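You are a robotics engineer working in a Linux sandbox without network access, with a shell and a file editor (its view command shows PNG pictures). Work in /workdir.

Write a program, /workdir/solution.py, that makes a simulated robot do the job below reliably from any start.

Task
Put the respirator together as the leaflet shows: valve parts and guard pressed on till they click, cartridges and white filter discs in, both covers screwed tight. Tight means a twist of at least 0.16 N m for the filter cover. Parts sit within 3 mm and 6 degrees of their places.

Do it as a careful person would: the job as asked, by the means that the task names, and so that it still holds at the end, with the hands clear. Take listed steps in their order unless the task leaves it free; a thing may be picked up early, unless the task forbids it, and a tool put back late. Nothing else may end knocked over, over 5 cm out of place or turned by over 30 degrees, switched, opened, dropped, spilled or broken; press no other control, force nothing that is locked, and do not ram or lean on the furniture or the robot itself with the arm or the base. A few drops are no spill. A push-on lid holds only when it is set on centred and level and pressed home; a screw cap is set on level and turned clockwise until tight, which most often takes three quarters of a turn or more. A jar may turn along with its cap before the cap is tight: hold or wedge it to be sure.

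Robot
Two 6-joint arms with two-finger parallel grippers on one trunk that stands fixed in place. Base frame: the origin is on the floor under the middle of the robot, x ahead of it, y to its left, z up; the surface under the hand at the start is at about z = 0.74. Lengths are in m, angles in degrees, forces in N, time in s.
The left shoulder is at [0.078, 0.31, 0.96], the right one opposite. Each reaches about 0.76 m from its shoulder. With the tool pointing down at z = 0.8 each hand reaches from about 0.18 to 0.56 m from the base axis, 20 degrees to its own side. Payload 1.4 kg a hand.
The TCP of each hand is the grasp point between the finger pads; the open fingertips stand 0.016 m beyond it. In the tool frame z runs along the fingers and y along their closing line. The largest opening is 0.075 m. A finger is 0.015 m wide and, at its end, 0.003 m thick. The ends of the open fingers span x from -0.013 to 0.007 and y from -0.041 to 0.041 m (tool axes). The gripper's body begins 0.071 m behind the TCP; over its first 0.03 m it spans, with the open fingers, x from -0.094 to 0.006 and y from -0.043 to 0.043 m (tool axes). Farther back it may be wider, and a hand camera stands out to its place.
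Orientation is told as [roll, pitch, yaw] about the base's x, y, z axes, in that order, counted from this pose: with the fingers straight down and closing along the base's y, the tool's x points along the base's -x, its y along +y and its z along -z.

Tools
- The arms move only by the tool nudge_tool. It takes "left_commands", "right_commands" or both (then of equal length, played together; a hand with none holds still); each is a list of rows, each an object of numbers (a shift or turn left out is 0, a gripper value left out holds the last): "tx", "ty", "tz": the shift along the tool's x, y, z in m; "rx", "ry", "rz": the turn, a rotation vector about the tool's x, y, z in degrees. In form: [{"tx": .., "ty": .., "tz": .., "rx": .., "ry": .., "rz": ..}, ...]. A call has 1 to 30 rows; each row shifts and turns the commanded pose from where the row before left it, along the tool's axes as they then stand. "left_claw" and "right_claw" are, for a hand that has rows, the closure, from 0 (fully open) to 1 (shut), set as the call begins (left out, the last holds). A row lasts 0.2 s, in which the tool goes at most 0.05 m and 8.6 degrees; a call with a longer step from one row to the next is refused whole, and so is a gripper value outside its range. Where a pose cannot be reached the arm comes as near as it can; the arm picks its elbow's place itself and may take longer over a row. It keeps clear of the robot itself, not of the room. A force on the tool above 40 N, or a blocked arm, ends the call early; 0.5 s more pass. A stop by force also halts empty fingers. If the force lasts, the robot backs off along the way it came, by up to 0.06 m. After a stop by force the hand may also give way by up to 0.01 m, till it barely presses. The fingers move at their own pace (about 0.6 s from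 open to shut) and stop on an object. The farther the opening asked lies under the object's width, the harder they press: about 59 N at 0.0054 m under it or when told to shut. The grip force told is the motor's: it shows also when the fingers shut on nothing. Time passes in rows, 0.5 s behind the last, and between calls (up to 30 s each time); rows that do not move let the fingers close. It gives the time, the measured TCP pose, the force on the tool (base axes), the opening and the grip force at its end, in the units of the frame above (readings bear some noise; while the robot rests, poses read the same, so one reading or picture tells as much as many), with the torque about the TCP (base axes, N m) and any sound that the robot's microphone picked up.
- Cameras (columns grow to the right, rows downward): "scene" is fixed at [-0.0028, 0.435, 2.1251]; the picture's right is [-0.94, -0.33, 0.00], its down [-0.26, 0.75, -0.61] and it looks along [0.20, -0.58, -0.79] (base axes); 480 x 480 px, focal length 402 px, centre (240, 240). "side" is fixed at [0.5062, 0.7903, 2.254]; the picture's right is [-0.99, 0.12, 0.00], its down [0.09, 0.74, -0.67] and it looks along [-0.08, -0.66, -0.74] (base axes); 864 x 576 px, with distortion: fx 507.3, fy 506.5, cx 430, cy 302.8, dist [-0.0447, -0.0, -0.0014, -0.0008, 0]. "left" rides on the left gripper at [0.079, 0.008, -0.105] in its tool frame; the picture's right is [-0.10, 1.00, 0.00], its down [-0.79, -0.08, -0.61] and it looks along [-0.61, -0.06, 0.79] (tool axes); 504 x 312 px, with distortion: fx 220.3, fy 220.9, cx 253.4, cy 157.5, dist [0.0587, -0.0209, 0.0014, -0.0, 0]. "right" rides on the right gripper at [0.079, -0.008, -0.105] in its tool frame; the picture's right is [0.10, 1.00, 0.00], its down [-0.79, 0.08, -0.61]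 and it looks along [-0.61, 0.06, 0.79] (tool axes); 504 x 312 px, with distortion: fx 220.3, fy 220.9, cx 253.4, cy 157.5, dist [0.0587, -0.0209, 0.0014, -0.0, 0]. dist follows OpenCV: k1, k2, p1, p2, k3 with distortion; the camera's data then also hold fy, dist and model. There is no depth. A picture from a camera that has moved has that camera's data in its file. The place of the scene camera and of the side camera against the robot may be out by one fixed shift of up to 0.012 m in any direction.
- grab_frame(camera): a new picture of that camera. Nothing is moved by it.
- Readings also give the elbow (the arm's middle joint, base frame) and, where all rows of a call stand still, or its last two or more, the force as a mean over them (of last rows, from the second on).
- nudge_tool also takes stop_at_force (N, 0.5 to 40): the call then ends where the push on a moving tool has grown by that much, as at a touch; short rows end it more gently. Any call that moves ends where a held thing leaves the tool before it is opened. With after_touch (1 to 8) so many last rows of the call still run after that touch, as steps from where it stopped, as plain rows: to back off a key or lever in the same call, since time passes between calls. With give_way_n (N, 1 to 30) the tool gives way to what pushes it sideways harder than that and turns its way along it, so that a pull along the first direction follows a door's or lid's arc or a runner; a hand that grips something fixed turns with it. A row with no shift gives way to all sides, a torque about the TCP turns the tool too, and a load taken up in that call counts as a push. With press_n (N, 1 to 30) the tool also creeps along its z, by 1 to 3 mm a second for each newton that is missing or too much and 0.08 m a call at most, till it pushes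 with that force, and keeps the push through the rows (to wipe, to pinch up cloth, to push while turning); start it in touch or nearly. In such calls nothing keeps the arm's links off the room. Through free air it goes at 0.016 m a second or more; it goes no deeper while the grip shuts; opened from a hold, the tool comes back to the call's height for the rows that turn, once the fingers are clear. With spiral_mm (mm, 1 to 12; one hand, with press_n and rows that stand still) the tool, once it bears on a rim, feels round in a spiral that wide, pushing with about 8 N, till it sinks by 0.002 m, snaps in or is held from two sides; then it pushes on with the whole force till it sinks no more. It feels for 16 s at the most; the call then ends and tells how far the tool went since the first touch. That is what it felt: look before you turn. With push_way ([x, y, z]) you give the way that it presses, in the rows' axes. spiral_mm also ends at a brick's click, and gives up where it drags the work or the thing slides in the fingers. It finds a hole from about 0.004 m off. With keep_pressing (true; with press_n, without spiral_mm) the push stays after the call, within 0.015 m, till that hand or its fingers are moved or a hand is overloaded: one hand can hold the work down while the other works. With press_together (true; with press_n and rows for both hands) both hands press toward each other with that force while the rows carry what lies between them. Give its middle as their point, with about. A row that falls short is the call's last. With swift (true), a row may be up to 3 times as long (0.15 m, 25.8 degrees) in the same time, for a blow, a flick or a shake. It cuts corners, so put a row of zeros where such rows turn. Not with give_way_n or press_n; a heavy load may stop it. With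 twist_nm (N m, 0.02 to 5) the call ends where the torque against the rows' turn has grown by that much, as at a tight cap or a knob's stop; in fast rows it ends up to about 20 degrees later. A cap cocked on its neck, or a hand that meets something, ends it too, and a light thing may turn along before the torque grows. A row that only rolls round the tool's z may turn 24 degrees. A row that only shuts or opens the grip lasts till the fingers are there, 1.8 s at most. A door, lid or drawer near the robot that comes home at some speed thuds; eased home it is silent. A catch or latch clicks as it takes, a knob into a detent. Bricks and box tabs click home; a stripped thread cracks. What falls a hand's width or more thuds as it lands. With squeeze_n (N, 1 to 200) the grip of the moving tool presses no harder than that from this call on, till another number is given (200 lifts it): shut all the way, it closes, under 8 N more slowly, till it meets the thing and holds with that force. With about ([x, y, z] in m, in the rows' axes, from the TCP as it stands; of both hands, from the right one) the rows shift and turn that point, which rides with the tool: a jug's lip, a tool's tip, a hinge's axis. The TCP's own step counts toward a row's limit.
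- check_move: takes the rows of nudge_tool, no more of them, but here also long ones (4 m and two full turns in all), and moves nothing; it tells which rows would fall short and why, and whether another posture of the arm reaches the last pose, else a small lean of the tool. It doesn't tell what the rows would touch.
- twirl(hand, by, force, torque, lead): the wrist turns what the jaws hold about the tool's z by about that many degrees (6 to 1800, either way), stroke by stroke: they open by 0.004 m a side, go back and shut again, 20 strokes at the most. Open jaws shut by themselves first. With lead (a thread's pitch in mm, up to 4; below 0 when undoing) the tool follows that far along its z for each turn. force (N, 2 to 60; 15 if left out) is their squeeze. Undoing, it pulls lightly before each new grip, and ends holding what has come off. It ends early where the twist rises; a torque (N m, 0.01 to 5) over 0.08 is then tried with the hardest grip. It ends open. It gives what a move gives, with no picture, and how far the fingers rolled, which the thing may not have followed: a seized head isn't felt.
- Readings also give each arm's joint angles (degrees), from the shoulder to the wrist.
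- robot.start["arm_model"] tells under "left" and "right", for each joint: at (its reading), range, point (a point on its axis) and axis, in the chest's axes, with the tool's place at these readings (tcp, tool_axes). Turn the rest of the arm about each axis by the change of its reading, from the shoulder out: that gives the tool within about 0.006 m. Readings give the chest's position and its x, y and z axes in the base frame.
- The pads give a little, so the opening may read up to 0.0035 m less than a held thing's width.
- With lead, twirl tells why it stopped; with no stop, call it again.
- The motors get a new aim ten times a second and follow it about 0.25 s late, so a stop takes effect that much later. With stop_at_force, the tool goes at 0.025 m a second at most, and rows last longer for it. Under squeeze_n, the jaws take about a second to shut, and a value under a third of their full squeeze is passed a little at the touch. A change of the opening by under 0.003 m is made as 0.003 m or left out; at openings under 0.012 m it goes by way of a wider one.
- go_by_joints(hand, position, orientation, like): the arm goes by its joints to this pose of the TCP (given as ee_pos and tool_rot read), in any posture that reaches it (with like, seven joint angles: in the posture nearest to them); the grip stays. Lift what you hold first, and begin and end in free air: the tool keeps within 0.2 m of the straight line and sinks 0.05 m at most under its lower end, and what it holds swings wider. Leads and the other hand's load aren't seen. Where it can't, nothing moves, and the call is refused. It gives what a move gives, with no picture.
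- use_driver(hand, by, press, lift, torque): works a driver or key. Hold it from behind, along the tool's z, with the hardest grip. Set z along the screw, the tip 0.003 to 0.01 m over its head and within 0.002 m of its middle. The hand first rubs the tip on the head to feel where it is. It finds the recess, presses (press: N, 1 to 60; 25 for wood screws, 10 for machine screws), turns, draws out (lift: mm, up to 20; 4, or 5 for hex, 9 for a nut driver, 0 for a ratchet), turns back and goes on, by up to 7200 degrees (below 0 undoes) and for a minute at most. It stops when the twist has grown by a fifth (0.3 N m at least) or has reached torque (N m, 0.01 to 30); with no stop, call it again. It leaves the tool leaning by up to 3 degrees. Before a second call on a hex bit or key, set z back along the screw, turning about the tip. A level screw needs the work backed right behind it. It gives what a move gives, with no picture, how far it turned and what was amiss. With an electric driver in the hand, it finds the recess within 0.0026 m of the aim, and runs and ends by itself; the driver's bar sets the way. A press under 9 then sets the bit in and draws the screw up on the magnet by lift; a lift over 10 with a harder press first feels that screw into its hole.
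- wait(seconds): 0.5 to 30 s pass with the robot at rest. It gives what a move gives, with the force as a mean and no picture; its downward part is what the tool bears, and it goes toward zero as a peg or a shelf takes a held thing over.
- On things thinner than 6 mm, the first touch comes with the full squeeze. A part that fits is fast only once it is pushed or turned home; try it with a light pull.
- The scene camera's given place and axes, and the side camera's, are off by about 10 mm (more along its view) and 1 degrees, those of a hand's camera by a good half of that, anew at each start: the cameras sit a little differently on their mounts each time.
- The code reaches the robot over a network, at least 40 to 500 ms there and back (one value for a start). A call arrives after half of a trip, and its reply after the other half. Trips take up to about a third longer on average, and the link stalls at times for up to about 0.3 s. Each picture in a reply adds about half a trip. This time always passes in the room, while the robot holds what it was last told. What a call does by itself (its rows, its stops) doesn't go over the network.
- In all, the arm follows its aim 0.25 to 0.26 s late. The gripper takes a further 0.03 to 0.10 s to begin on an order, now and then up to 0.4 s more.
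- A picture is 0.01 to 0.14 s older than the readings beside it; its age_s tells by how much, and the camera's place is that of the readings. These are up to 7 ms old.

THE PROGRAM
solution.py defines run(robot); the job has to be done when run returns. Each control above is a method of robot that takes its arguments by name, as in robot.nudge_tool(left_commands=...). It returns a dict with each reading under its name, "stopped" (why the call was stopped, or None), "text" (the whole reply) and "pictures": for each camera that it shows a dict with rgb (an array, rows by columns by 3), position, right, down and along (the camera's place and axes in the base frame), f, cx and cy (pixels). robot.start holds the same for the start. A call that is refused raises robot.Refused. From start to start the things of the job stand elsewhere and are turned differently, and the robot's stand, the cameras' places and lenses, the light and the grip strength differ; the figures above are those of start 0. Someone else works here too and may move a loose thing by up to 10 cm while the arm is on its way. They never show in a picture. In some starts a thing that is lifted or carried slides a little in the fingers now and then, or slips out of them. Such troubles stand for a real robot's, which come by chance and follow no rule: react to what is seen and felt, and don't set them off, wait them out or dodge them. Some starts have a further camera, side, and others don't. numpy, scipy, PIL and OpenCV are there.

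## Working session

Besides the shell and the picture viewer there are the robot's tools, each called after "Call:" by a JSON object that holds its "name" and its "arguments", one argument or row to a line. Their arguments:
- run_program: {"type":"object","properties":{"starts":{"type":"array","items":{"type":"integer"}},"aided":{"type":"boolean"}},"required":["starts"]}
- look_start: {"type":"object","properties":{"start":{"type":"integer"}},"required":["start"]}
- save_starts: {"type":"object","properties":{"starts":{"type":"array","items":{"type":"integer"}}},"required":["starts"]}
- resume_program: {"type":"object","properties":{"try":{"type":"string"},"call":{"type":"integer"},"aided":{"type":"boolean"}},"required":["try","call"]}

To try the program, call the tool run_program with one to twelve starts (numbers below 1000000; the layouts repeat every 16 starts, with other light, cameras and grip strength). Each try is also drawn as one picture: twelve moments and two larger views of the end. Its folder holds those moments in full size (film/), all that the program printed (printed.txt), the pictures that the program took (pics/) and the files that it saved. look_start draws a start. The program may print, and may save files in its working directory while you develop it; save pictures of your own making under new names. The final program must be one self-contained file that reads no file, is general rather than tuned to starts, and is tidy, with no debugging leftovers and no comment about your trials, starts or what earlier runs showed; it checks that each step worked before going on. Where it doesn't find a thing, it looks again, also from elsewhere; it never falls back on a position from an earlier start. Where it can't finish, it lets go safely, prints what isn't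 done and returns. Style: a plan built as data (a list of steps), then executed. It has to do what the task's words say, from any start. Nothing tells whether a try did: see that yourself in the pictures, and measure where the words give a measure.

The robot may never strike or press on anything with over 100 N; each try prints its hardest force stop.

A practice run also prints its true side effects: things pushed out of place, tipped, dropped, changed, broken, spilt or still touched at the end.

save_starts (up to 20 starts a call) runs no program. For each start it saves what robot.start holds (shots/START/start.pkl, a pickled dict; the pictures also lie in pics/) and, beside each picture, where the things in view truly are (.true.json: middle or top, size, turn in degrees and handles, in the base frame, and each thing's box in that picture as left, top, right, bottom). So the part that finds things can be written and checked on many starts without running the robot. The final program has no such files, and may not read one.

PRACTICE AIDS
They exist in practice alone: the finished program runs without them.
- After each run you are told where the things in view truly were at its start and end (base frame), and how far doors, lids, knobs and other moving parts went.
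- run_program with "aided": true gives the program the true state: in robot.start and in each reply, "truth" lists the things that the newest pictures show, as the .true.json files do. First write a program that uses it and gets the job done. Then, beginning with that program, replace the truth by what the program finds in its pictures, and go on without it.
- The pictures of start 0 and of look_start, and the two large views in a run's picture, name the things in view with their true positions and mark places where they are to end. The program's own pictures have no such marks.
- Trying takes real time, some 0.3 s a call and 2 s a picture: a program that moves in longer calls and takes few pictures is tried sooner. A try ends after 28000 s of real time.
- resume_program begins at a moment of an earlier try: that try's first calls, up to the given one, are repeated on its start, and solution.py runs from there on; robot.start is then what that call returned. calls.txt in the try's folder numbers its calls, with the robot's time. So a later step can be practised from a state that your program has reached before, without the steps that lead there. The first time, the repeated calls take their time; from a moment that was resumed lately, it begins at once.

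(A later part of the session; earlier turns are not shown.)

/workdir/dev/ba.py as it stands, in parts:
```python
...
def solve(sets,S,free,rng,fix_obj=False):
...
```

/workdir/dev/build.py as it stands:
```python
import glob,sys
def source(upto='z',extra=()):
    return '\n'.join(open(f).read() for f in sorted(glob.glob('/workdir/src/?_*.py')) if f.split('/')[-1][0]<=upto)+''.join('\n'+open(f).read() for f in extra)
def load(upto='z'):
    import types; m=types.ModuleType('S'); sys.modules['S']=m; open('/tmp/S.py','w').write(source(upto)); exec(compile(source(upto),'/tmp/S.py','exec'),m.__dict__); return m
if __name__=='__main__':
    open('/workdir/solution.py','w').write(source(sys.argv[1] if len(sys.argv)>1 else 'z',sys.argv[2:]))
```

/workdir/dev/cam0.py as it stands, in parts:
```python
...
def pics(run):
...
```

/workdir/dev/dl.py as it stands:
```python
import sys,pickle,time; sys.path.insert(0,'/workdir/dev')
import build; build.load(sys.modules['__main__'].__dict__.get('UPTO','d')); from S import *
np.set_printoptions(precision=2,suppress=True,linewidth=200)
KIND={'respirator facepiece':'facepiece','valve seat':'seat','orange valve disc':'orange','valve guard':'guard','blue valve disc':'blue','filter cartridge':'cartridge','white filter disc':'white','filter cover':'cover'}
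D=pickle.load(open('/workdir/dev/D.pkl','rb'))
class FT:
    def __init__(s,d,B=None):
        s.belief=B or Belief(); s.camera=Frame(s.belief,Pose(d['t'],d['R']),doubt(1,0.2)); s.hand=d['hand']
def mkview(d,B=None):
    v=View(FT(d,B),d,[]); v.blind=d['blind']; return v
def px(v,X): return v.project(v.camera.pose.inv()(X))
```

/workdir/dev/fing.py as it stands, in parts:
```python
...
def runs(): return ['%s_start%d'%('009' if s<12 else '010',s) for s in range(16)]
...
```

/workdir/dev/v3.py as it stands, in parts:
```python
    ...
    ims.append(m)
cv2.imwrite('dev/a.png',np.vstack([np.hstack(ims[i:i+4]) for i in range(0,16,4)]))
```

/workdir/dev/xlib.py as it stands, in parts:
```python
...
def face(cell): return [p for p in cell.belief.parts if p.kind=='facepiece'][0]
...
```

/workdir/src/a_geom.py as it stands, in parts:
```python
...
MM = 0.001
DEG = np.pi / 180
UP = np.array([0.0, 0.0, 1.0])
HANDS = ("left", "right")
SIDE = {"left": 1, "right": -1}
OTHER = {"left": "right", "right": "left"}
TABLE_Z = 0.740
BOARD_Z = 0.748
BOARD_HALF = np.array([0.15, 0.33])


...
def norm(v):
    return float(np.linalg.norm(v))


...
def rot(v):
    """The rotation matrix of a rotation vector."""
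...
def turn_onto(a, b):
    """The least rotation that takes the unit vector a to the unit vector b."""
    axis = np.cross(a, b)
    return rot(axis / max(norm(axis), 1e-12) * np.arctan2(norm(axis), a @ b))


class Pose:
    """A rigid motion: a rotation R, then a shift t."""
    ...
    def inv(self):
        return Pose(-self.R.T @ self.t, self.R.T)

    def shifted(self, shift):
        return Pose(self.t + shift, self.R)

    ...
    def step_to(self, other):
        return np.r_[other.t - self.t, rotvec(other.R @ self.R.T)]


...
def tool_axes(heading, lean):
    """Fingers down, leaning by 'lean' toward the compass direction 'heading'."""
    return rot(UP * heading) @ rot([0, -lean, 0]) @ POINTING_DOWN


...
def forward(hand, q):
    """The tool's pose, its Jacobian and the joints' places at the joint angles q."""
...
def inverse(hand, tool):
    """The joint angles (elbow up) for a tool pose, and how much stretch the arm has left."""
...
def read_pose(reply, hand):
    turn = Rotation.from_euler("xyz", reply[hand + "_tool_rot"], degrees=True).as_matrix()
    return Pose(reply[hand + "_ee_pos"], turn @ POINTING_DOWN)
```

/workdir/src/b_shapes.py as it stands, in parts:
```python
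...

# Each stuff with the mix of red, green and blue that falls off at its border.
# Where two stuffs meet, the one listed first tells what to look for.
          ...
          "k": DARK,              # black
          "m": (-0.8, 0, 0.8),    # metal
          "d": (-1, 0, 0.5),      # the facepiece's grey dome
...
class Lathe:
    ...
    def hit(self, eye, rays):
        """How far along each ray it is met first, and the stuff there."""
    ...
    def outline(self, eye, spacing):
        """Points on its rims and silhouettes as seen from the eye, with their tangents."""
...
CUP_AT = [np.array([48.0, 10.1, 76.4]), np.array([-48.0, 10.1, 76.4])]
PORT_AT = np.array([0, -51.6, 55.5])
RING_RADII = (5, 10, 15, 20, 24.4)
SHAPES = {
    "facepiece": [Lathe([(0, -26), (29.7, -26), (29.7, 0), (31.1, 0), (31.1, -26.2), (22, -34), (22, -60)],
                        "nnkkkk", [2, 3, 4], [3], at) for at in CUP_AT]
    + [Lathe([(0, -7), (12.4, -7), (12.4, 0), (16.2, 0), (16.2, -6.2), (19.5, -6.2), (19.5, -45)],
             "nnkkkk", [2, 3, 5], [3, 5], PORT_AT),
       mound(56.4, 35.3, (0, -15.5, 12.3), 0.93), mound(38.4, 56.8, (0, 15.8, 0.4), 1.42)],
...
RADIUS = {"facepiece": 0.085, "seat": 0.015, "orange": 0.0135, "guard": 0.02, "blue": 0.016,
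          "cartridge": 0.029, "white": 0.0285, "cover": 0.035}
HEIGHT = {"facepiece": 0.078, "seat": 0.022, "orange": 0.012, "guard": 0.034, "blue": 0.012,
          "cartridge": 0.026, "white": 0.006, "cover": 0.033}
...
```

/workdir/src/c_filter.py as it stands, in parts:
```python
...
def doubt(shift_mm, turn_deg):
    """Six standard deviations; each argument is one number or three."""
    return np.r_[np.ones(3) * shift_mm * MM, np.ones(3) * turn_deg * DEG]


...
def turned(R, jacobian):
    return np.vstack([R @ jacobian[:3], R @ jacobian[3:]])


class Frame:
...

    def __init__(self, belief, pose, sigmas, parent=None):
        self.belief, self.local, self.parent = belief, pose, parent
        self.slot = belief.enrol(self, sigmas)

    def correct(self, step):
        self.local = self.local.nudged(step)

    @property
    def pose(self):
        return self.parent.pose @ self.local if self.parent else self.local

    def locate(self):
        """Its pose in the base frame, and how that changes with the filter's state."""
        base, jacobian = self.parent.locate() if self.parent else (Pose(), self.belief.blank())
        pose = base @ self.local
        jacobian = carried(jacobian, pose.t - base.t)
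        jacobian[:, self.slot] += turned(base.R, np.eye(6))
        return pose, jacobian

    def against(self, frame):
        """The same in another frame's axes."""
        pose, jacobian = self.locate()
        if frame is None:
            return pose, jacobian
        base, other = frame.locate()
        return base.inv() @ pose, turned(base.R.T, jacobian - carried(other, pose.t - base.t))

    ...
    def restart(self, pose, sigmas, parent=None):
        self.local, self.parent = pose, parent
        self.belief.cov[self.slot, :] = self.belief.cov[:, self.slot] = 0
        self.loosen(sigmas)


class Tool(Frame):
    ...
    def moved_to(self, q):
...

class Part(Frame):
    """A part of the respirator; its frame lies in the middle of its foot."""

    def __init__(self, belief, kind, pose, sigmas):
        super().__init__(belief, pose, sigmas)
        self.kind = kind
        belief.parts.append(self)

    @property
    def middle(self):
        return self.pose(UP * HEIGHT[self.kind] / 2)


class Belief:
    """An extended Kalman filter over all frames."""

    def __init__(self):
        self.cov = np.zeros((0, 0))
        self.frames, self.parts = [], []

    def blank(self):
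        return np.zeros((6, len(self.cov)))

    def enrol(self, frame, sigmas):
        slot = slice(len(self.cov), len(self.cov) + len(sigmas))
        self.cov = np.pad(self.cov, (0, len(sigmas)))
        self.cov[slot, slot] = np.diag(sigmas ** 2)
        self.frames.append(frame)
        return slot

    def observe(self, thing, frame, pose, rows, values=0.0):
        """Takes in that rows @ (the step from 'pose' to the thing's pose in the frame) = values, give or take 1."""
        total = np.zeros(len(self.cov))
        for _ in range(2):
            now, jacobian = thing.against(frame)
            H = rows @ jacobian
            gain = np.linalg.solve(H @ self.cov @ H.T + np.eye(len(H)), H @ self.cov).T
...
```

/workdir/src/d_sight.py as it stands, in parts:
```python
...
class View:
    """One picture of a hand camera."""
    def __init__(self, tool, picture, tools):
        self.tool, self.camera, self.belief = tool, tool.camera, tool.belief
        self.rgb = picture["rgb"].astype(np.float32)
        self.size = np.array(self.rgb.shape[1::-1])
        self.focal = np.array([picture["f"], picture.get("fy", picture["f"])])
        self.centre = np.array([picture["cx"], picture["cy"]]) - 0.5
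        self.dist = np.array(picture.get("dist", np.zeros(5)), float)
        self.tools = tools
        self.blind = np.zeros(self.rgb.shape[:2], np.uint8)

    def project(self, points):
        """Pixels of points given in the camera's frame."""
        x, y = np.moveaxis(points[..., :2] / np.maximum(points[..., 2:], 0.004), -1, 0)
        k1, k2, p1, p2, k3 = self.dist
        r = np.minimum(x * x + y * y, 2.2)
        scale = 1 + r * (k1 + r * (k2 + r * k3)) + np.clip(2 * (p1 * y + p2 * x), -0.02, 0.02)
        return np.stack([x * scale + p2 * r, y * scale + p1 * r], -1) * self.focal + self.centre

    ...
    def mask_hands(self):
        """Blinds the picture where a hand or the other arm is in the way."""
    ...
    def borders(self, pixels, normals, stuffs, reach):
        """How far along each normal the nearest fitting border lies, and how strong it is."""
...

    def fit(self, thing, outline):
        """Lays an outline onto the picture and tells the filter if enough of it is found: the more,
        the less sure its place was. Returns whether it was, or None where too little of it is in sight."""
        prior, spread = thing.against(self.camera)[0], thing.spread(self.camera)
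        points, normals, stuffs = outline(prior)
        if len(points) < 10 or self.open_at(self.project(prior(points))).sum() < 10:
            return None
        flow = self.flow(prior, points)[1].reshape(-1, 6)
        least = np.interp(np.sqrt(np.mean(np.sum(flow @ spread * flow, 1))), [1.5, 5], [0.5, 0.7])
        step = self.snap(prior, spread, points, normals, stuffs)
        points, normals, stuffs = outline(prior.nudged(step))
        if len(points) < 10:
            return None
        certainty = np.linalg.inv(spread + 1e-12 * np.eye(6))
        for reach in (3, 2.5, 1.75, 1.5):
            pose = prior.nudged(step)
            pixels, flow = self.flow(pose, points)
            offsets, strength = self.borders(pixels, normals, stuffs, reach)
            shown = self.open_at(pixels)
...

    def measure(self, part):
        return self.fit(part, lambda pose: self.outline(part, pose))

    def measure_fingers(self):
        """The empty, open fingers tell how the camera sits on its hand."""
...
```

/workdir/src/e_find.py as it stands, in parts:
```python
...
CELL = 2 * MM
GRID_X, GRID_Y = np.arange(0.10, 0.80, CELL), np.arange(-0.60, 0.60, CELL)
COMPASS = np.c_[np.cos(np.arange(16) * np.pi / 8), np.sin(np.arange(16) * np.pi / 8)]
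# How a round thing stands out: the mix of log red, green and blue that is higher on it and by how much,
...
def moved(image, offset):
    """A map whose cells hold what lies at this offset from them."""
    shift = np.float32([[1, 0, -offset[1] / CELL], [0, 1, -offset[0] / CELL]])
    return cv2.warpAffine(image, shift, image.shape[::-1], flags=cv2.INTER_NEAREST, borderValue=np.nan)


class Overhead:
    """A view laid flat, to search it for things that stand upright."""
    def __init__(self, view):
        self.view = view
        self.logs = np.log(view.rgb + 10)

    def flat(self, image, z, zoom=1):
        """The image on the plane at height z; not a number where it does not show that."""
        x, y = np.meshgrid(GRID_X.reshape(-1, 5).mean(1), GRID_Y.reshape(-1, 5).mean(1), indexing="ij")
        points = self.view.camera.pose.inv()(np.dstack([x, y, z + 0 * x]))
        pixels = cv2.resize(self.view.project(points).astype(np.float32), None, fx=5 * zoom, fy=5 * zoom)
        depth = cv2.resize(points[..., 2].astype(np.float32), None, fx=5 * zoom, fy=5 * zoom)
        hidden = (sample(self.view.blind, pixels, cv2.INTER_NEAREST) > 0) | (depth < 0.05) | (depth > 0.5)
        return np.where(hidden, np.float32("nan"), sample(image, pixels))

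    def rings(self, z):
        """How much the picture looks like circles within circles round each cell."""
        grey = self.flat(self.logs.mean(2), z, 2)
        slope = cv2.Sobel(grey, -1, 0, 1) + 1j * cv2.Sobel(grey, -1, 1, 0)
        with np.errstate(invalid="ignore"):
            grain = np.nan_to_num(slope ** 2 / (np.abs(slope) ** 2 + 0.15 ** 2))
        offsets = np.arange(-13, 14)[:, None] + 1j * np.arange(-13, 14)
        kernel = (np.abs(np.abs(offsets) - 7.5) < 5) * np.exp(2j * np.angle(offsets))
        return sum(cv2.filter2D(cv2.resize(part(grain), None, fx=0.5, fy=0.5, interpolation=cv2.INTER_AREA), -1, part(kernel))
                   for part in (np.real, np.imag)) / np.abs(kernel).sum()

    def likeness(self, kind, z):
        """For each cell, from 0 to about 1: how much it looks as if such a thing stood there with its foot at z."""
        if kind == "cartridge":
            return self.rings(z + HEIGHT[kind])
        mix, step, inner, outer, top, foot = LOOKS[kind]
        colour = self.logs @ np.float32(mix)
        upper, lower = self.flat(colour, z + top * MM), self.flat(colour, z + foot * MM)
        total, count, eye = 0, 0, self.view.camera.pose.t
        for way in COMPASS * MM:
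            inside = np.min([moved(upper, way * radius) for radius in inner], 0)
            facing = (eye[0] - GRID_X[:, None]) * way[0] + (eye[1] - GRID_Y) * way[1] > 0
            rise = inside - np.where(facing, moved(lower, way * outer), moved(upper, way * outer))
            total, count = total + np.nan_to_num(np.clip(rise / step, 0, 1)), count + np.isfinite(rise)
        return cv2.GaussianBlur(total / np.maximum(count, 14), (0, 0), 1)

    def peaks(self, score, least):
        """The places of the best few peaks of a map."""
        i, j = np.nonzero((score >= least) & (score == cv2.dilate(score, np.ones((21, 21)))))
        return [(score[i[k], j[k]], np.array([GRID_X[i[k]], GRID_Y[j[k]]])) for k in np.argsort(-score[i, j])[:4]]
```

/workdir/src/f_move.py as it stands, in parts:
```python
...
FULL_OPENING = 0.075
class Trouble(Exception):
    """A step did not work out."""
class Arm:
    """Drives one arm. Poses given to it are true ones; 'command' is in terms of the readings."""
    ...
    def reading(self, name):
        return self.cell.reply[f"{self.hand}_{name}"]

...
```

```bash
cd /workdir; export OMP_NUM_THREADS=1; python3 - <<'E'
p='src/c_filter.py'; s=open(p).read()
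a=s.index("class Part(Frame):"); b=s.index("    def blank(self):")
s=s[:a]+'''class Part(Frame):
    """A part of the respirator; its frame lies in the middle of its foot."""

    def __init__(self, belief, kind):
        super().__init__(belief, Pose(), np.zeros(6))
        self.kind = kind
        self.seen = 0       # in how many pictures since it was found; 0 while its place is unknown
        self.missed = 0     # in how many pictures in a row it should have shown, and did not
        self.site = None    # where on the facepiece it has been fitted

    @property
    def middle(self):
        return self.pose(UP * HEIGHT[self.kind] / 2)


class Belief:
    """An extended Kalman filter over all frames."""

    def __init__(self):
        self.cov = np.zeros((0, 0))
        self.frames = []

    @property
    def parts(self):
        """The parts whose places are known."""
        return [frame for frame in self.frames if isinstance(frame, Part) and frame.seen]

    def snapshot(self):
        return self.cov.copy(), [dict(vars(frame)) for frame in self.frames]

    def restore(self, snapshot):
        self.cov = snapshot[0]
        for frame, state in zip(self.frames, snapshot[1]):
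            vars(frame).update(state)

'''+s[b:]
open(p,'w').write(s)

p='src/d_sight.py'; s=open(p).read()
s=s.replace("def fit(self, thing, outline):","def fit(self, thing, outline, sigmas=None):")
s=s.replace("""the less sure its place was. Returns whether it was, or None where too little of it is in sight.\"\"\"
        prior, spread = thing.against(self.camera)[0], thing.spread(self.camera)
""","""the less sure its place was. Returns whether it was, or None where too little of it is in sight.
        With sigmas, it is sought only that far from its place.\"\"\"
        prior = thing.against(self.camera)[0]
        if sigmas is None:
            spread = thing.spread(self.camera)
        else:
            root = turned(self.camera.pose.R.T, np.diag(sigmas))
            spread = root @ root.T
""")
s=s.replace("""    def measure(self, part):
        return self.fit(part, lambda pose: self.outline(part, pose))""","""    def measure(self, part, sigmas=None):
        return self.fit(part, lambda pose: self.outline(part, pose), sigmas)""")
s=s.replace("""        self.tools = tools
""","""        self.tools, self.q = tools, tool.q
""")
s=s.replace("""    def project(self, points):""","""    @property
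    def eye(self):
        \"\"\"Where the camera was, by what is known of the arm now.\"\"\"
        return forward(self.tool.hand, self.q + self.tool.error[:6])[0] @ self.camera.local

    def project(self, points):""")
open(p,'w').write(s)

p='src/e_find.py'; s=open(p).read()
s=s.replace("""GRID_X, GRID_Y = np.arange(0.10, 0.80, CELL), np.arange(-0.60, 0.60, CELL)
""","""GRID_X, GRID_Y = 0.1 + np.arange(350) * CELL, -0.6 + np.arange(600) * CELL
GRID = np.dstack(np.meshgrid(GRID_X, GRID_Y, indexing="ij"))
""")
s=s.replace("""        self.view = view
""","""        self.view, self.eye = view, view.eye
""")
s=s.replace("""        x, y = np.meshgrid(GRID_X.reshape(-1, 5).mean(1), GRID_Y.reshape(-1, 5).mean(1), indexing="ij")
        points = self.view.camera.pose.inv()(np.dstack([x, y, z + 0 * x]))
""","""        points = self.eye.inv()(np.insert(GRID[2::5, 2::5], 2, z, axis=2))
""")
s=s.replace("total, count, eye = 0, 0, self.view.camera.pose.t","total, count = 0, 0")
s=s.replace("facing = (eye[0] - GRID_X[:, None]) * way[0] + (eye[1] - GRID_Y) * way[1] > 0","facing = (self.eye.t[0] - GRID_X[:, None]) * way[0] + (self.eye.t[1] - GRID_Y) * way[1] > 0")
s=s.replace("return self.rings(z + HEIGHT[kind])","return self.rings(z + HEIGHT[kind]) / 0.6")
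s=s.replace("""for part in (np.real, np.imag)) / np.abs(kernel).sum()""","""for part in (np.real, np.imag)) / np.abs(kernel).sum()""")
s=s[:s.index("    def peaks(")]+'''    def places(self, kind):
        """The likeliest poses of a loose part."""
        z = BOARD_Z + (0.005 if kind == "white" else -0.001)
        score = self.likeness(kind, z)
        peaks = (score >= 0.72) & (score == cv2.dilate(score, np.ones((21, 21))))
        return [Pose([*place, z]) for place in GRID[peaks][np.argsort(-score[peaks])[:4]]]

    def facepiece_places(self, tops):
        """The likeliest pose of the facepiece, given for each site what shows there and at what height."""
        maps = {top: self.likeness(top[0], BOARD_Z + top[1]) for top in set(tops.values())}
        best, places = 0.6, []
        for yaw in np.arange(0, 360, 5) * DEG:
            turn = rot(UP * yaw)
            scores = np.nan_to_num([moved(maps[top], turn @ SITES[site]) for site, top in tops.items()])
            score = (scores.sum(0) + scores.min(0)) / 4
            if score.max() > best:
                best, places = score.max(), [Pose([*GRID.reshape(-1, 2)[score.argmax()], BOARD_Z], turn)]
        return places


def find_furniture(views):
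    """From the survey's views: the board's pose, and a height map of all that stays in its place."""
    stack = np.array([[each.flat(each.logs[..., colour].copy(), BOARD_Z) for colour in range(3)]
                      for each in map(Overhead, views)])
    red, green, blue = np.ma.median(np.ma.masked_invalid(stack), axis=0).filled(0)
    wood, best = np.clip(red - blue, 0.1, 0.4), -np.inf
    offsets = np.dstack(np.meshgrid(np.arange(-110, 111), np.arange(-180, 181), indexing="ij")) * CELL
    for yaw in np.arange(-12, 12.1, 0.5) * DEG:
        turn = rot(UP * yaw)
        kernel = np.float32((np.abs(offsets @ turn[:2, :2]) < BOARD_HALF).all(2))
        score = cv2.filter2D(wood, -1, kernel / kernel.sum(), borderType=cv2.BORDER_CONSTANT)
        if score.max() > best:
            best, board = score.max(), Pose([*GRID.reshape(-1, 2)[score.argmax()], BOARD_Z], turn)

    local = (GRID - board.t[:2]) @ board.R[:2, :2]
    on_board = (np.abs(local) < BOARD_HALF).all(2)
    heights = np.where(on_board, BOARD_Z, TABLE_Z)
    for place, radius in BOARD_STANDS:
        heights[np.linalg.norm(local - place, axis=2) < radius] = STAND_Z
    heights[GRID_X < BODY_FRONT] = BODY_TOP

    behind = (local[..., 0] > BOARD_HALF[0] + 0.004) & (np.abs(local[..., 1]) < 0.35)
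    paper = cv2.morphologyEx(np.uint8(behind & (blue > np.median(green[on_board]) - 0.08)), cv2.MORPH_OPEN, np.ones((5, 25)))
    x, y = local[(paper > 0) if paper.sum() > 1500 else behind].T
    foot = np.percentile(x, 0.5)
    ends = np.percentile(y[x < foot + 0.03], [0, 100]) + [-0.01, 0.01]
    slope = np.clip((local[..., 0] - foot) / np.tan(LEAFLET_LEAN), 0, 0.27)
    leaflet = TABLE_Z + slope * (local[..., 1] > ends[0]) * (local[..., 1] < ends[1])
    return board, np.float32(np.maximum(heights, leaflet))
'''
open(p,'w').write(s)

p='src/a_geom.py'; s=open(p).read()
s=s.replace('''TABLE_Z = 0.740
BOARD_Z = 0.748
BOARD_HALF = np.array([0.15, 0.33])
''','')
open(p,'w').write(s)
p='src/b_shapes.py'; s=open(p).read()
s=s.replace('''# Each stuff with the mix''','''TABLE_Z, BOARD_Z, STAND_Z = 0.740, 0.748, 0.7565
BOARD_HALF = np.array([0.15, 0.33])
BOARD_STANDS = (((-0.095, 0.075), 0.021), ((-0.05, 0.265), 0.02), ((-0.05, -0.265), 0.02))   # places and radii
LEAFLET_LEAN = 34 * DEG
BODY_FRONT, BODY_TOP = 0.155, 0.835

# Each stuff with the mix''')
s=s.replace('''RING_RADII =''','''PORT, CUPS = ("port",), ("first cup", "second cup")
SITES = {site: at * [MM, MM, 0] for site, at in zip(PORT + CUPS, [PORT_AT] + CUP_AT)}
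RING_RADII =''')
open(p,'w').write(s)
E
cat > src/g_scene.py <<'E'

# ---------------------------------------------------------------- keeping track of the scene

INVENTORY = ("facepiece", "cover", "cover", "cartridge", "cartridge", "white", "white",
             "blue", "blue", "orange", "guard", "seat")
# Places to look from: x, y toward the hand's own side, z, heading toward that side and lean in degrees.
LOOKOUTS = ((0.24, 0.10, 0.95, 0, 0), (0.34, 0.08, 0.94, -15, 3), (0.46, 0.10, 0.93, -10, 18),
            (0.50, 0.32, 0.93, 0, 20), (0.38, 0.31, 0.94, 12, 8), (0.24, 0.30, 0.94, 0, 0))
PARK = (0.24, 0.42, 0.98, 0, 0)


def lookout(hand, x, y, z, heading, lean):
    return Pose([x, y * SIDE[hand], z], tool_axes(heading * DEG * SIDE[hand], lean * DEG))


def cells(points):
    """The map cells under these points."""
    i, j = np.rint((points[..., :2] - GRID[0, 0]) / CELL).astype(int).T
    return np.clip(i, 0, len(GRID_X) - 1), np.clip(j, 0, len(GRID_Y) - 1)


class Scene:
    """The robot with its two arms, and what it knows of the things before it."""

    def __init__(self, robot):
        self.robot, self.reply = robot, robot.start
        self.clicks = 0
        self.belief = Belief()
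        self.arms = {hand: Arm(self, hand) for hand in HANDS}
        self.parts = [Part(self.belief, kind) for kind in INVENTORY]
        self.face = self.parts[0]
        self.board = self.ground = None

    def call(self, name, **arguments):
        self.reply = getattr(self.robot, name)(**arguments)
        self.clicks += any(sound in str(self.reply.get("heard")) for sound in ("snap", "click"))
        for hand, arm in self.arms.items():
            arm.tool.moved_to(inverse(hand, read_pose(self.reply, hand))[0])
            arm.tool.opening = arm.reading("gripper_width")
        return self.reply

    def fitted(self, site):
        """The parts at a site, from the lowest up."""
        return sorted((part for part in self.parts if part.site == site), key=lambda part: part.middle[2])

    def look(self, arm, search=False):
        """Takes a picture and measures the parts in it; with search, it also seeks those that are missing.
        Tells for each part whether it showed, or None if it was out of sight."""
        picture = self.robot.grab_frame(camera=arm.hand)["pictures"][arm.hand]
        view = self.view = View(arm.tool, picture, [each.tool for each in self.arms.values()])
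        view.mask_hands()
        if search and not arm.held:
            view.measure_fingers()
        shown = dict.fromkeys(self.parts)
        for _ in range(2):
            for part in self.belief.parts:
                shown[part] = shown[part] or view.measure(part)
        if sum(bool(shown[part]) for part in self.parts if part.site) > 1:
            shown[self.face] = True
        for part in self.belief.parts:
            if shown[part]:
                part.seen, part.missed = part.seen + 1, 0
            elif shown[part] is False:
                part.missed += 1
        if search:
            self.search(view, shown)
        return shown

    def search(self, view, shown):
        overhead = Overhead(view)
        for kind in dict.fromkeys(INVENTORY):
            wanted = [part for part in self.parts if part.kind == kind and part.parent is None
                      and not shown[part] and (part.missed or part.seen < 2)]
            if not wanted:
                continue
            places = overhead.facepiece_places(self.tops()) if kind == "facepiece" else overhead.places(kind)
            for pose in places:
                part = min(wanted, key=lambda part: norm(part.pose.t - pose.t) if part.seen else 0.15, default=None)
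                if part and self.try_at(view, part, pose, shown):
                    shown[part] = True
                    wanted.remove(part)
            for part in wanted:
                if part.missed > min(part.seen, 2):
                    part.seen = 0

    def tops(self):
        """What shows at each site of the facepiece, and at what height."""
        tops = {"port": ("port", PORT_AT[2] * MM)} | dict.fromkeys(CUPS, ("cup", CUP_AT[0][2] * MM))
        for site in SITES:
            for part in self.fitted(site):
                if part.kind != "blue":
                    tops[site] = (part.kind, part.local.t[2])
        return tops

    def crowded(self, part, shown):
        """Whether another part stands where this one is thought to be."""
        for other in self.belief.parts:
            if other is not part and other.parent is None and not other.missed:
                room = 0.75 * (RADIUS[part.kind] + RADIUS[other.kind])
                if other.kind == part.kind and not shown[other]:
                    room += 0.04
                if norm((other.pose.t - part.pose.t)[:2]) < room:
                    return True
        return False

    def try_at(self, view, part, pose, shown):
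        """Takes it that the part stands about at this pose if the picture bears that out."""
        before = self.belief.snapshot()
        part.seen, part.missed = 1, 0
        if part is self.face:
            part.restart(pose, doubt((40, 40, 0.4), (0.3, 0.3, 15)))
            showing = [view.measure(each, doubt(4, (2, 2, 4))) for each in self.parts if each is part or each.site]
            found = showing[0] or sum(map(bool, showing)) > 1
        else:
            part.restart(pose, doubt((40, 40, 5), (9, 9, 20)))
            found = (not self.crowded(part, shown) and view.measure(part, doubt(4, (8, 8, 20)))
                     and not self.crowded(part, shown))
        if not found:
            self.belief.restore(before)
        return found

    def settle(self):
        """Parts that lie wholly on the board or the table are level with it."""
        for part in self.belief.parts:
            under = self.ground[np.linalg.norm(GRID - part.pose.t[:2], axis=2) < RADIUS[part.kind] + 0.005]
            if part.parent is None and part is not self.face and len(under) and np.ptp(under) < MM:
                level = Pose([*part.pose.t[:2], under[0]], turn_onto(part.pose.R[:, 2], UP) @ part.pose.R)
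                rows = np.diag(1 / doubt(0.7, 0.5))[2:5]
                miss = rows @ level.step_to(part.pose)
                spread = rows @ part.spread() @ rows.T
                if np.trace(spread) > 3 and miss @ np.linalg.solve(spread + 9 * np.eye(3), miss) < 20:
                    self.belief.observe(part, None, level, rows)

    def park(self, arm):
        arm.travel(lookout(arm.hand, *PARK))

    def survey(self, parts, least=0):
        """Looks from one place after another, at least so many times, until these parts are well known."""
        views = []
        for x_off, y_off, z_off in ((0, 0, 0), (0.03, 0.07, -0.02), (-0.02, -0.05, -0.02)):
            spots = [(arm, lookout(hand, *spot).shifted([x_off, y_off * SIDE[hand], z_off]))
                     for hand, arm in self.arms.items() for spot in LOOKOUTS]
            if self.board:
                spots.sort(key=lambda spot: min(norm(spot[1].t + [0.08, 0, 0] - part.pose.t) for part in parts))
            for arm, pose in spots:
                if len(views) >= least and all(part.seen > 1 and not part.missed for part in parts):
                    return views
                self.park(self.arms[OTHER[arm.hand]])
                arm.travel(pose, opening=None if arm.held else FULL_OPENING)
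                self.look(arm, search=True)
                views.append(self.view)
        lost = [NAMES[part.kind] for part in parts if not part.seen]
        if lost:
            raise Trouble("cannot find the " + " or the ".join(lost))
        return views

    def terrain(self, without=()):
        """A height map of all that lies about."""
        heights = self.ground.copy()
        for part in self.belief.parts:
            if part not in without and part.parent not in without:
                near = np.linalg.norm(GRID - part.middle[:2], axis=2) < RADIUS[part.kind] + 0.01
                eye = part.pose.t + 20 * UP
                rays = np.insert(GRID[near] - eye[:2], 2, -20, axis=1)
                for lathe in SHAPES[part.kind]:
                    far = lathe.hit(part.pose.inv()(eye), rays @ part.pose.R)[0]
                    heights[near] = np.maximum(heights[near], eye[2] - 20 * far)
        return heights
E
cat > dev/t_sur.py <<'E'
import sys,time,pickle; sys.path.insert(0,'dev')
import build; build.load('g'); from S import *; import S
from cam0 import pics; from fing import runs
np.set_printoptions(precision=1,suppress=True,linewidth=200)
KIND={'respirator facepiece':'facepiece','valve seat':'seat','orange valve disc':'orange','valve guard':'guard','blue valve disc':'blue','filter cartridge':'cartridge','white filter disc':'white','filter cover':'cover'}
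class Fake:
    def grab_frame(s,camera): return {'pictures':{camera:s.pic}}
def go(s,idx,verbose=False):
    P,T=pics(runs()[s]); P=[p for p in P if p[0] in HANDS and p[2][p[0]+'_gripper_width']>0.07]
    R=Fake(); R.start=P[0][2]; sc=Scene(R); V=[]; t0=time.time()
    for i in idx:
        h,p,r=P[i]; R.pic=p; R.nudge=lambda r=r: r; sc.call('nudge'); sh=sc.look(sc.arms[h],True); V.append(sc.view)
        if verbose: print(i,' '.join('%s%s%d(%d,%d)'%(p.kind[:3],{None:'-',True:'+',False:'!'}[sh[p] if sh[p] is None else bool(sh[p])],p.seen,*p.pose.t[:2]*100) for p in sc.parts if p.seen))
    sc.board,sc.ground=find_furniture(V); sc.settle()
    tf=[t for t in T if 'facep' in t['name']][0]; off=sc.face.middle-tf['centre']; out=[]; used=set()
    for p in sc.parts:
        t=min((t for t in T if KIND.get(t['name'])==p.kind),key=lambda t:norm(p.middle-off-t['centre'])); e=(p.middle-off-t['centre'])*1000; dup=id(t) in used; used.add(id(t))
        dt=np.degrees(np.arccos(min(1,p.pose.R[2,2])))-t['tilt']
        if p.seen<2 or p.missed or norm(e)>6 or dup or abs(dt)>5: out.append('%s s%d m%d e%s dt%.0f%s'%(p.kind,p.seen,p.missed,e,dt,' DUP'*dup))
    b=[t for t in T if 'board' in t['name']][0]; yaw=lambda R:np.degrees(np.arctan2(R[1,0],R[0,0]))
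    lf=[t for t in T if 'leaf' in t['name']][0]; L=(sc.ground>0.7405)&(GRID[...,0]>sc.board.t[0]+0.165)&(sc.ground!=np.float32(BOARD_Z)); 
    print(s,'%.0fs'%(time.time()-t0),'off',off*1000,'fy%.1f'%((yaw(sc.face.pose.R)-tf['yaw']+180)%360-180),'board',(sc.board.t-off-b['centre'])[:2]*1000,'%.1f'%((yaw(sc.board.R)-b['yaw']+45)%90-45),'leaf %d %d %d'%(1000*(GRID[L][:,0].min()-lf['centre'][0]+0.097),1000*(GRID[L][:,1].min()-lf['centre'][1]),1000*(GRID[L][:,1].max()-lf['centre'][1])),out)
    return sc
IDX=[21,20,18,15,14,12,10,9,7,4,3,1]
if __name__=='__main__':
    if sys.argv[1]=='v': go(int(sys.argv[2]),IDX,True)
    else:
        for s in range(int(sys.argv[1]),16,2): go(s,IDX)
E
sed -i '/^class Cell:/,$d' src/f_move.py
(python3 dev/t_sur.py 0 >/tmp/o0 2>&1 & python3 dev/t_sur.py 1 > /tmp/o1 2>&1; wait); cat /tmp/o0 /tmp/o1 | cut -c1-260
```

```text
0 8s off [2.2 3.8 0.6] fy0.1 board [-3.2  0.2] 0.0 leaf -23 -221 232 []
2 8s off [-9.6 -9.2  0.2] fy-1.2 board [-4.4  3.2] -1.5 leaf -19 -235 209 ['cover s6 m0 e[ 7.1  0.9 -3.4] dt1', 'cartridge s0 m0 e[-290.4    2.2 -745.2] dt-10', 'white s4 m0 e[5.9 3.2 1.3] dt3', 'white s4 m0 e[-6.7  3.3  4.4] dt3', 'blue s4 m0 e[-2.4 -2.5 -5. 
4 5s off [-14.7  -7.   -0.2] fy-0.4 board [-3.3 -2. ] 0.0 leaf -19 -230 213 ['cartridge s0 m0 e[-288.3  180.  -744.8] dt-10']
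6 5s off [-1.9 11.7  0.4] fy1.7 board [-5.1 -5.7] 1.0 leaf -2 -204 235 ['cover s5 m0 e[-7.6 -0.  -1.7] dt1', 'cover s3 m0 e[ 6.3  0.7 -0.8] dt1', 'cartridge s0 m0 e[-294.1 -396.7 -746.4] dt-14', 'white s4 m0 e[-7.5 -3.2  1.2] dt2', 'white s5 m0 e[ 6.  -3.6  3.
8 7s off [-20.1  -7.5   0.4] fy-0.7 board [-3.9  1.5] -1.0 leaf -27 -237 206 ['cover s4 m0 e[7.3 1.4 0.3] dt-0', 'cover s4 m0 e[-6.5 -1.2 -1.1] dt1', 'cartridge s5 m0 e[ 5.9  1.  -1.8] dt1', 'cartridge s2 m1 e[-4.8  1.3 -0.1] dt3', 'white s6 m0 e[6.4 3.6 1.2] 
10 6s off [ -9.5 -16.8  -0.2] fy-1.4 board [-4.5  0.8] -2.0 leaf -17 -243 190 ['cover s5 m0 e[ 9.8 -2.   0.7] dt0', 'cover s4 m0 e[-7.6  0.4 -1. ] dt1', 'cartridge s5 m0 e[-6.6  5.   0.7] dt2', 'cartridge s0 m0 e[-380.5  206.8 -747.8] dt0 DUP', 'white s6 m0 e[
12 5s off [-0.9 -6.5 -0. ] fy-1.2 board [-3.1  2.5] -1.0 leaf -8 -229 208 []
14 7s off [  2.3 -10.4   0.1] fy-0.8 board [-4.3  4.4] -1.5 leaf -20 -246 204 ['cover s6 m0 e[ 6.2  1.5 -1.3] dt1', 'cover s3 m0 e[-5.2  5.2  0.7] dt1', 'cartridge s0 m0 e[-268.3  -83.6 -745.1] dt-11', 'white s5 m0 e[-121.7 -124.3   15.3] dt8', 'white s5 m0 e[
1 8s off [-2.7  9.2  0. ] fy1.1 board [-2.3  0.8] 1.0 leaf -21 -212 240 ['cover s6 m0 e[-7.3 -0.2 -0.2] dt-0', 'cover s3 m0 e[ 5.8  2.5 -1.9] dt2', 'cartridge s1 m0 e[ 0.8 -4.8  1. ] dt-10', 'cartridge s0 m0 e[-259.3   46.8 -746. ] dt-14', 'white s5 m0 e[-5.6 
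3 5s off [ 4.1 -3.7  0. ] fy-0.7 board [-2.1  0.7] -1.0 leaf 0 -223 216 ['cartridge s0 m0 e[-560.1  147.7 -748. ] dt0 DUP', 'guard s3 m0 e[61.2 73.2 18.7] dt20']
5 7s off [-9.3 -4.2  0.2] fy-0.8 board [-2.7  2.2] -0.5 leaf -13 -223 218 ['cartridge s0 m0 e[-502.7  -40.8 -748.2] dt0 DUP', 'blue s2 m0 e[-2.2 -1.4 -2.2] dt-14']
7 8s off [-6.6 -4.7  0.3] fy-1.4 board [-1.4  2.7] -2.0 leaf -16 -231 212 ['cover s5 m0 e[11.5  4.4 -0.2] dt-1', 'cover s3 m0 e[-6.2 -2.8 -3.4] dt0', 'white s6 m0 e[8.7 3.6 1.8] dt2', 'white s4 m0 e[-6.5  2.8  2.8] dt3', 'blue s5 m0 e[3.4 5.3 1.3] dt1', 'blue 
9 8s off [-6.3  8.8  0.1] fy1.7 board [-2.7  0.2] 2.0 leaf -17 -210 239 ['cover s4 m0 e[-12.2  -3.7   0. ] dt1', 'cover s1 m0 e[ 9.7 -4.4 -0.5] dt1', 'cartridge s7 m0 e[-5.5  2.5 -2.7] dt2', 'cartridge s0 m0 e[-237.7  272.2 -748.1] dt0', 'white s5 m0 e[-8.6 -2
11 7s off [2.7 5.9 0.2] fy0.8 board [-1.7  1.1] 0.5 leaf -20 -219 229 ['cover s6 m0 e[-7.2  1.9  0.7] dt0', 'cartridge s0 m2 e[-0.7  4.6 -1.8] dt1', 'white s5 m0 e[ 4.6 -2.3  3.7] dt3']
13 5s off [-8.5  2.3 -0.1] fy-0.1 board [-4.5  2.7] -1.0 leaf -9 -213 222 []
15 8s off [3.8 5.2 0.2] fy0.6 board [-5.8 -0.2] 1.0 leaf 2 -211 226 ['blue s1 m0 e[ 2.8 -0.   1.3] dt-8']
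```

```bash
cd /workdir; export OMP_NUM_THREADS=1; python3 - <<'E'
p='src/b_shapes.py'; s=open(p).read()
s=s.replace('"m": (-0.8, 0, 0.8),    # metal','"m": (-0.45, 0, 0.8),   # metal')
open(p,'w').write(s)
p='dev/t_sur.py'; s=open(p).read()
s=s.replace("""off=sc.face.middle-tf['centre']; out=[]""","""off=sc.face.middle-tf['centre']; G=Pose(tf['centre'],rot(UP*tf['yaw']*DEG))@Pose(sc.face.middle,rot(UP*np.arctan2(sc.face.pose.R[1,0],sc.face.pose.R[0,0]))).inv(); out=[]""")
s=s.replace("p.middle-off-t['centre']","G(p.middle)-t['centre']").replace("(sc.board.t-off-b['centre'])","(G(sc.board.t)-b['centre'])")
s=s.replace("print(s,'%.0fs'%(time.time()-t0),'off',off*1000,","print(s,")
s=s.replace("def go(","""TR=[]
_m=View.measure
def m(v,p,sg=None):
    r=_m(v,p,sg)
    if sg is not None and r is not None: TR.append((p.kind,r,v.share,p.pose.t.copy(),norm(v.eye.t-p.pose.t)))
    return r
View.measure=m
def go(""")
s=s.replace("    return sc\n","""    if verbose:
        for k,r,sh,t,d in TR:
            tt=min(T,key=lambda x:norm(np.array(x['centre'][:2])-t[:2])+(x['name'] not in KIND)); print(k[:4],'+' if r else '-','%.2f'%sh,KIND[tt['name']][:4],int(1000*norm(np.array(tt['centre'][:2])-t[:2])),'d%.2f'%d,end=' | ')
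    return sc
""").replace("if verbose: print(i,","if verbose>1: print(i,")
open(p,'w').write(s)
E
for s in 2 3 14; do python3 dev/t_sur.py v $s | cut -c1-1500; echo; done
```

```text
2 fy-1.3 board [-4.   2.9] -1.5 leaf -19 -237 207 ['white s5 m0 e[-1.5  1.5  5.9] dt3']
cart + 0.74 cart 7 d0.34 | cart - 0.08 seat 44 d0.38 | guar - 0.34 cart 55 d0.31 | guar - 0.30 face 60 d0.55 | guar - 0.27 seat 56 d0.43 | guar - 0.24 seat 48 d0.37 | seat - 0.36 face 50 d0.55 | seat + 0.99 seat 7 d0.40 | cove + 0.98 cove 8 d0.54 | blue + 0.94 blue 4 d0.42 | oran - 0.36 blue 155 d0.44 | guar - 0.36 cove 49 d0.50 | guar - 0.48 seat 56 d0.47 | cove + 0.98 cove 11 d0.38 | cart - 0.17 seat 49 d0.35 | whit + 0.74 whit 7 d0.30 | whit + 1.00 whit 23 d0.64 | oran + 1.00 oran 13 d0.40 | guar + 0.78 guar 16 d0.45 | guar - 0.61 cove 432 d0.46 | guar - 0.33 cove 105 d0.45 | guar - 0.28 cove 98 d0.52 | cart - 0.05 oran 44 d0.30 | cart - 0.59 cart 18 d0.46 | cart - 0.25 oran 54 d0.36 | blue + 0.92 blue 26 d0.59 | face + 0.83 face 12 d0.35 | cart - 0.01 oran 47 d0.30 | cart + 0.76 cart 16 d0.29 | 

3 fy-0.7 board [-1.9  0.2] -1.0 leaf -1 -223 216 ['cartridge s0 m0 e[-559.8  141.7 -748. ] dt0 DUP', 'guard s3 m0 e[61.2 72.6 18.7] dt20']
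cove + 0.88 cove 8 d0.30 | cart - 0.15 seat 50 d0.28 | blue + 1.00 blue 8 d0.25 | oran + 1.00 oran 9 d0.33 | guar - 0.53 guar 39 d0.36 | guar + 0.74 face 46 d0.36 | seat + 0.98 seat 2 d0.31 | face + 0.94 face 8 d0.44 | cove + 0.99 cove 11 d0.36 | cart - 0.10 seat 37 d0.33 | whit + 0.97 whit 8 d0.39 | whit + 1.00 whit 12 d0.52 | cart - 0.47 cart 5 d0.30 | cart - 0.47 cart 3 d0.34 | cart - 0.03 seat 51 d0.36 | blue + 1.00 blue 3 d0.47 | cart + 0.71 cart 4 d0.37 | 

14 fy-0.8 board [-3.8  3.5] -1.5 leaf -20 -246 204 ['cartridge s0 m0 e[-268.5  -90.4 -744.9] dt-11', 'white s5 m0 e[-123.5 -127.2   15.8] dt8', 'white s5 m0 e[3.3 2.2 1.7] dt2 DUP']
cart - 0.67 cart 4 d0.29 | cart - 0.38 cart 53 d0.50 | whit + 0.76 cart 4 d0.29 | whit + 1.00 whit 13 d0.28 | oran + 0.93 oran 14 d0.36 | guar - 0.19 face 59 d0.45 | face - 0.46 seat 69 d0.39 | cove - 0.47 cove 35 d0.44 | cove + 0.71 cove 20 d0.45 | cart - 0.25 face 25 d0.46 | guar + 0.72 face 23 d0.46 | seat - 0.45 face 31 d0.49 | seat - 0.33 whit 40 d0.54 | seat + 0.95 seat 16 d0.36 | face - 0.45 face 24 d0.35 | cove - 0.66 cove 29 d0.44 | blue + 1.00 blue 31 d0.46 | face - 0.40 face 51 d0.52 | cove + 0.97 cove 18 d0.27 | guar + 0.95 guar 6 d0.33 | face + 0.89 face 10 d0.35 | cart - 0.56 cart 9 d0.35 | blue + 1.00 blue 13 d0.40 | cart + 0.73 cart 11 d0.31 | guar - 0.55 face 163 d0.47 | guar - 0.50 face 163 d0.48 | guar - 0.20 blue 38 d0.34 | 
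```

```bash
cd /workdir; export OMP_NUM_THREADS=1; cat > dev/v4.py <<'E'
UPTO='e'
from dl import *
rows=[]
for s,T,V in D:
  for t in T:
    if 'cartr' in t['name'] and (t['tilt']>2 or t['centre'][2]<0.757):
        c=np.array(t['centre']); ims=[]
        for d in V:
            v=mkview(d); u=px(v,c[None])[0]; r=int(0.045*220/norm(c-d['t']))
            if r<u[0]<504-r and r<u[1]<312-r and not d['blind'][int(u[1]),int(u[0])] and norm(c-d['t'])<0.36:
                p=Part(v.belief,'cartridge'); p.seen=1; p.restart(Pose(c-[0,0,.013]),doubt(3,(9,9,20))); ok=v.measure(p); sh=getattr(v,'share',0)
                pose=p.against(v.camera)[0]; X,n,st=v.outline(p,pose); U=v.project(pose(X)); off,sg=v.borders(U,n,st,1.5); good=(sg>2.5)&(abs(off)<1.1)
                x0,y0=int(u[0]-r),int(u[1]-r); k=180/(2*r); im=cv2.resize(d['rgb'][y0:y0+2*r,x0:x0+2*r][...,::-1],(180,180),interpolation=cv2.INTER_CUBIC)
                for q,g in zip(U,good): cv2.circle(im,(int((q[0]+.5-x0)*k),int((q[1]+.5-y0)*k)),1,(0,255,0) if g else (0,0,255),-1)
                im=im[::-1,::-1].copy(); cv2.putText(im,'%d %s %.2f d%.2f'%(s,ok,sh,norm(c-d['t'])),(2,12),0,.4,(255,255,0)); ims.append(im)
        rows+=(ims+[np.zeros((180,180,3),np.uint8)]*4)[:4]
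cv2.imwrite('dev/a.png',np.vstack([np.hstack(rows[i:i+8]) for i in range(0,len(rows),8)]))
E
sed -i 's/s.hand=d\[.hand.\]/s.hand=d["hand"]; s.q=None/' dev/dl.py; cat >> dev/dl.py <<'E'
View.eye=property(lambda v:v.camera.pose)
E
python3 dev/v4.py
```

```text
(no output)
```

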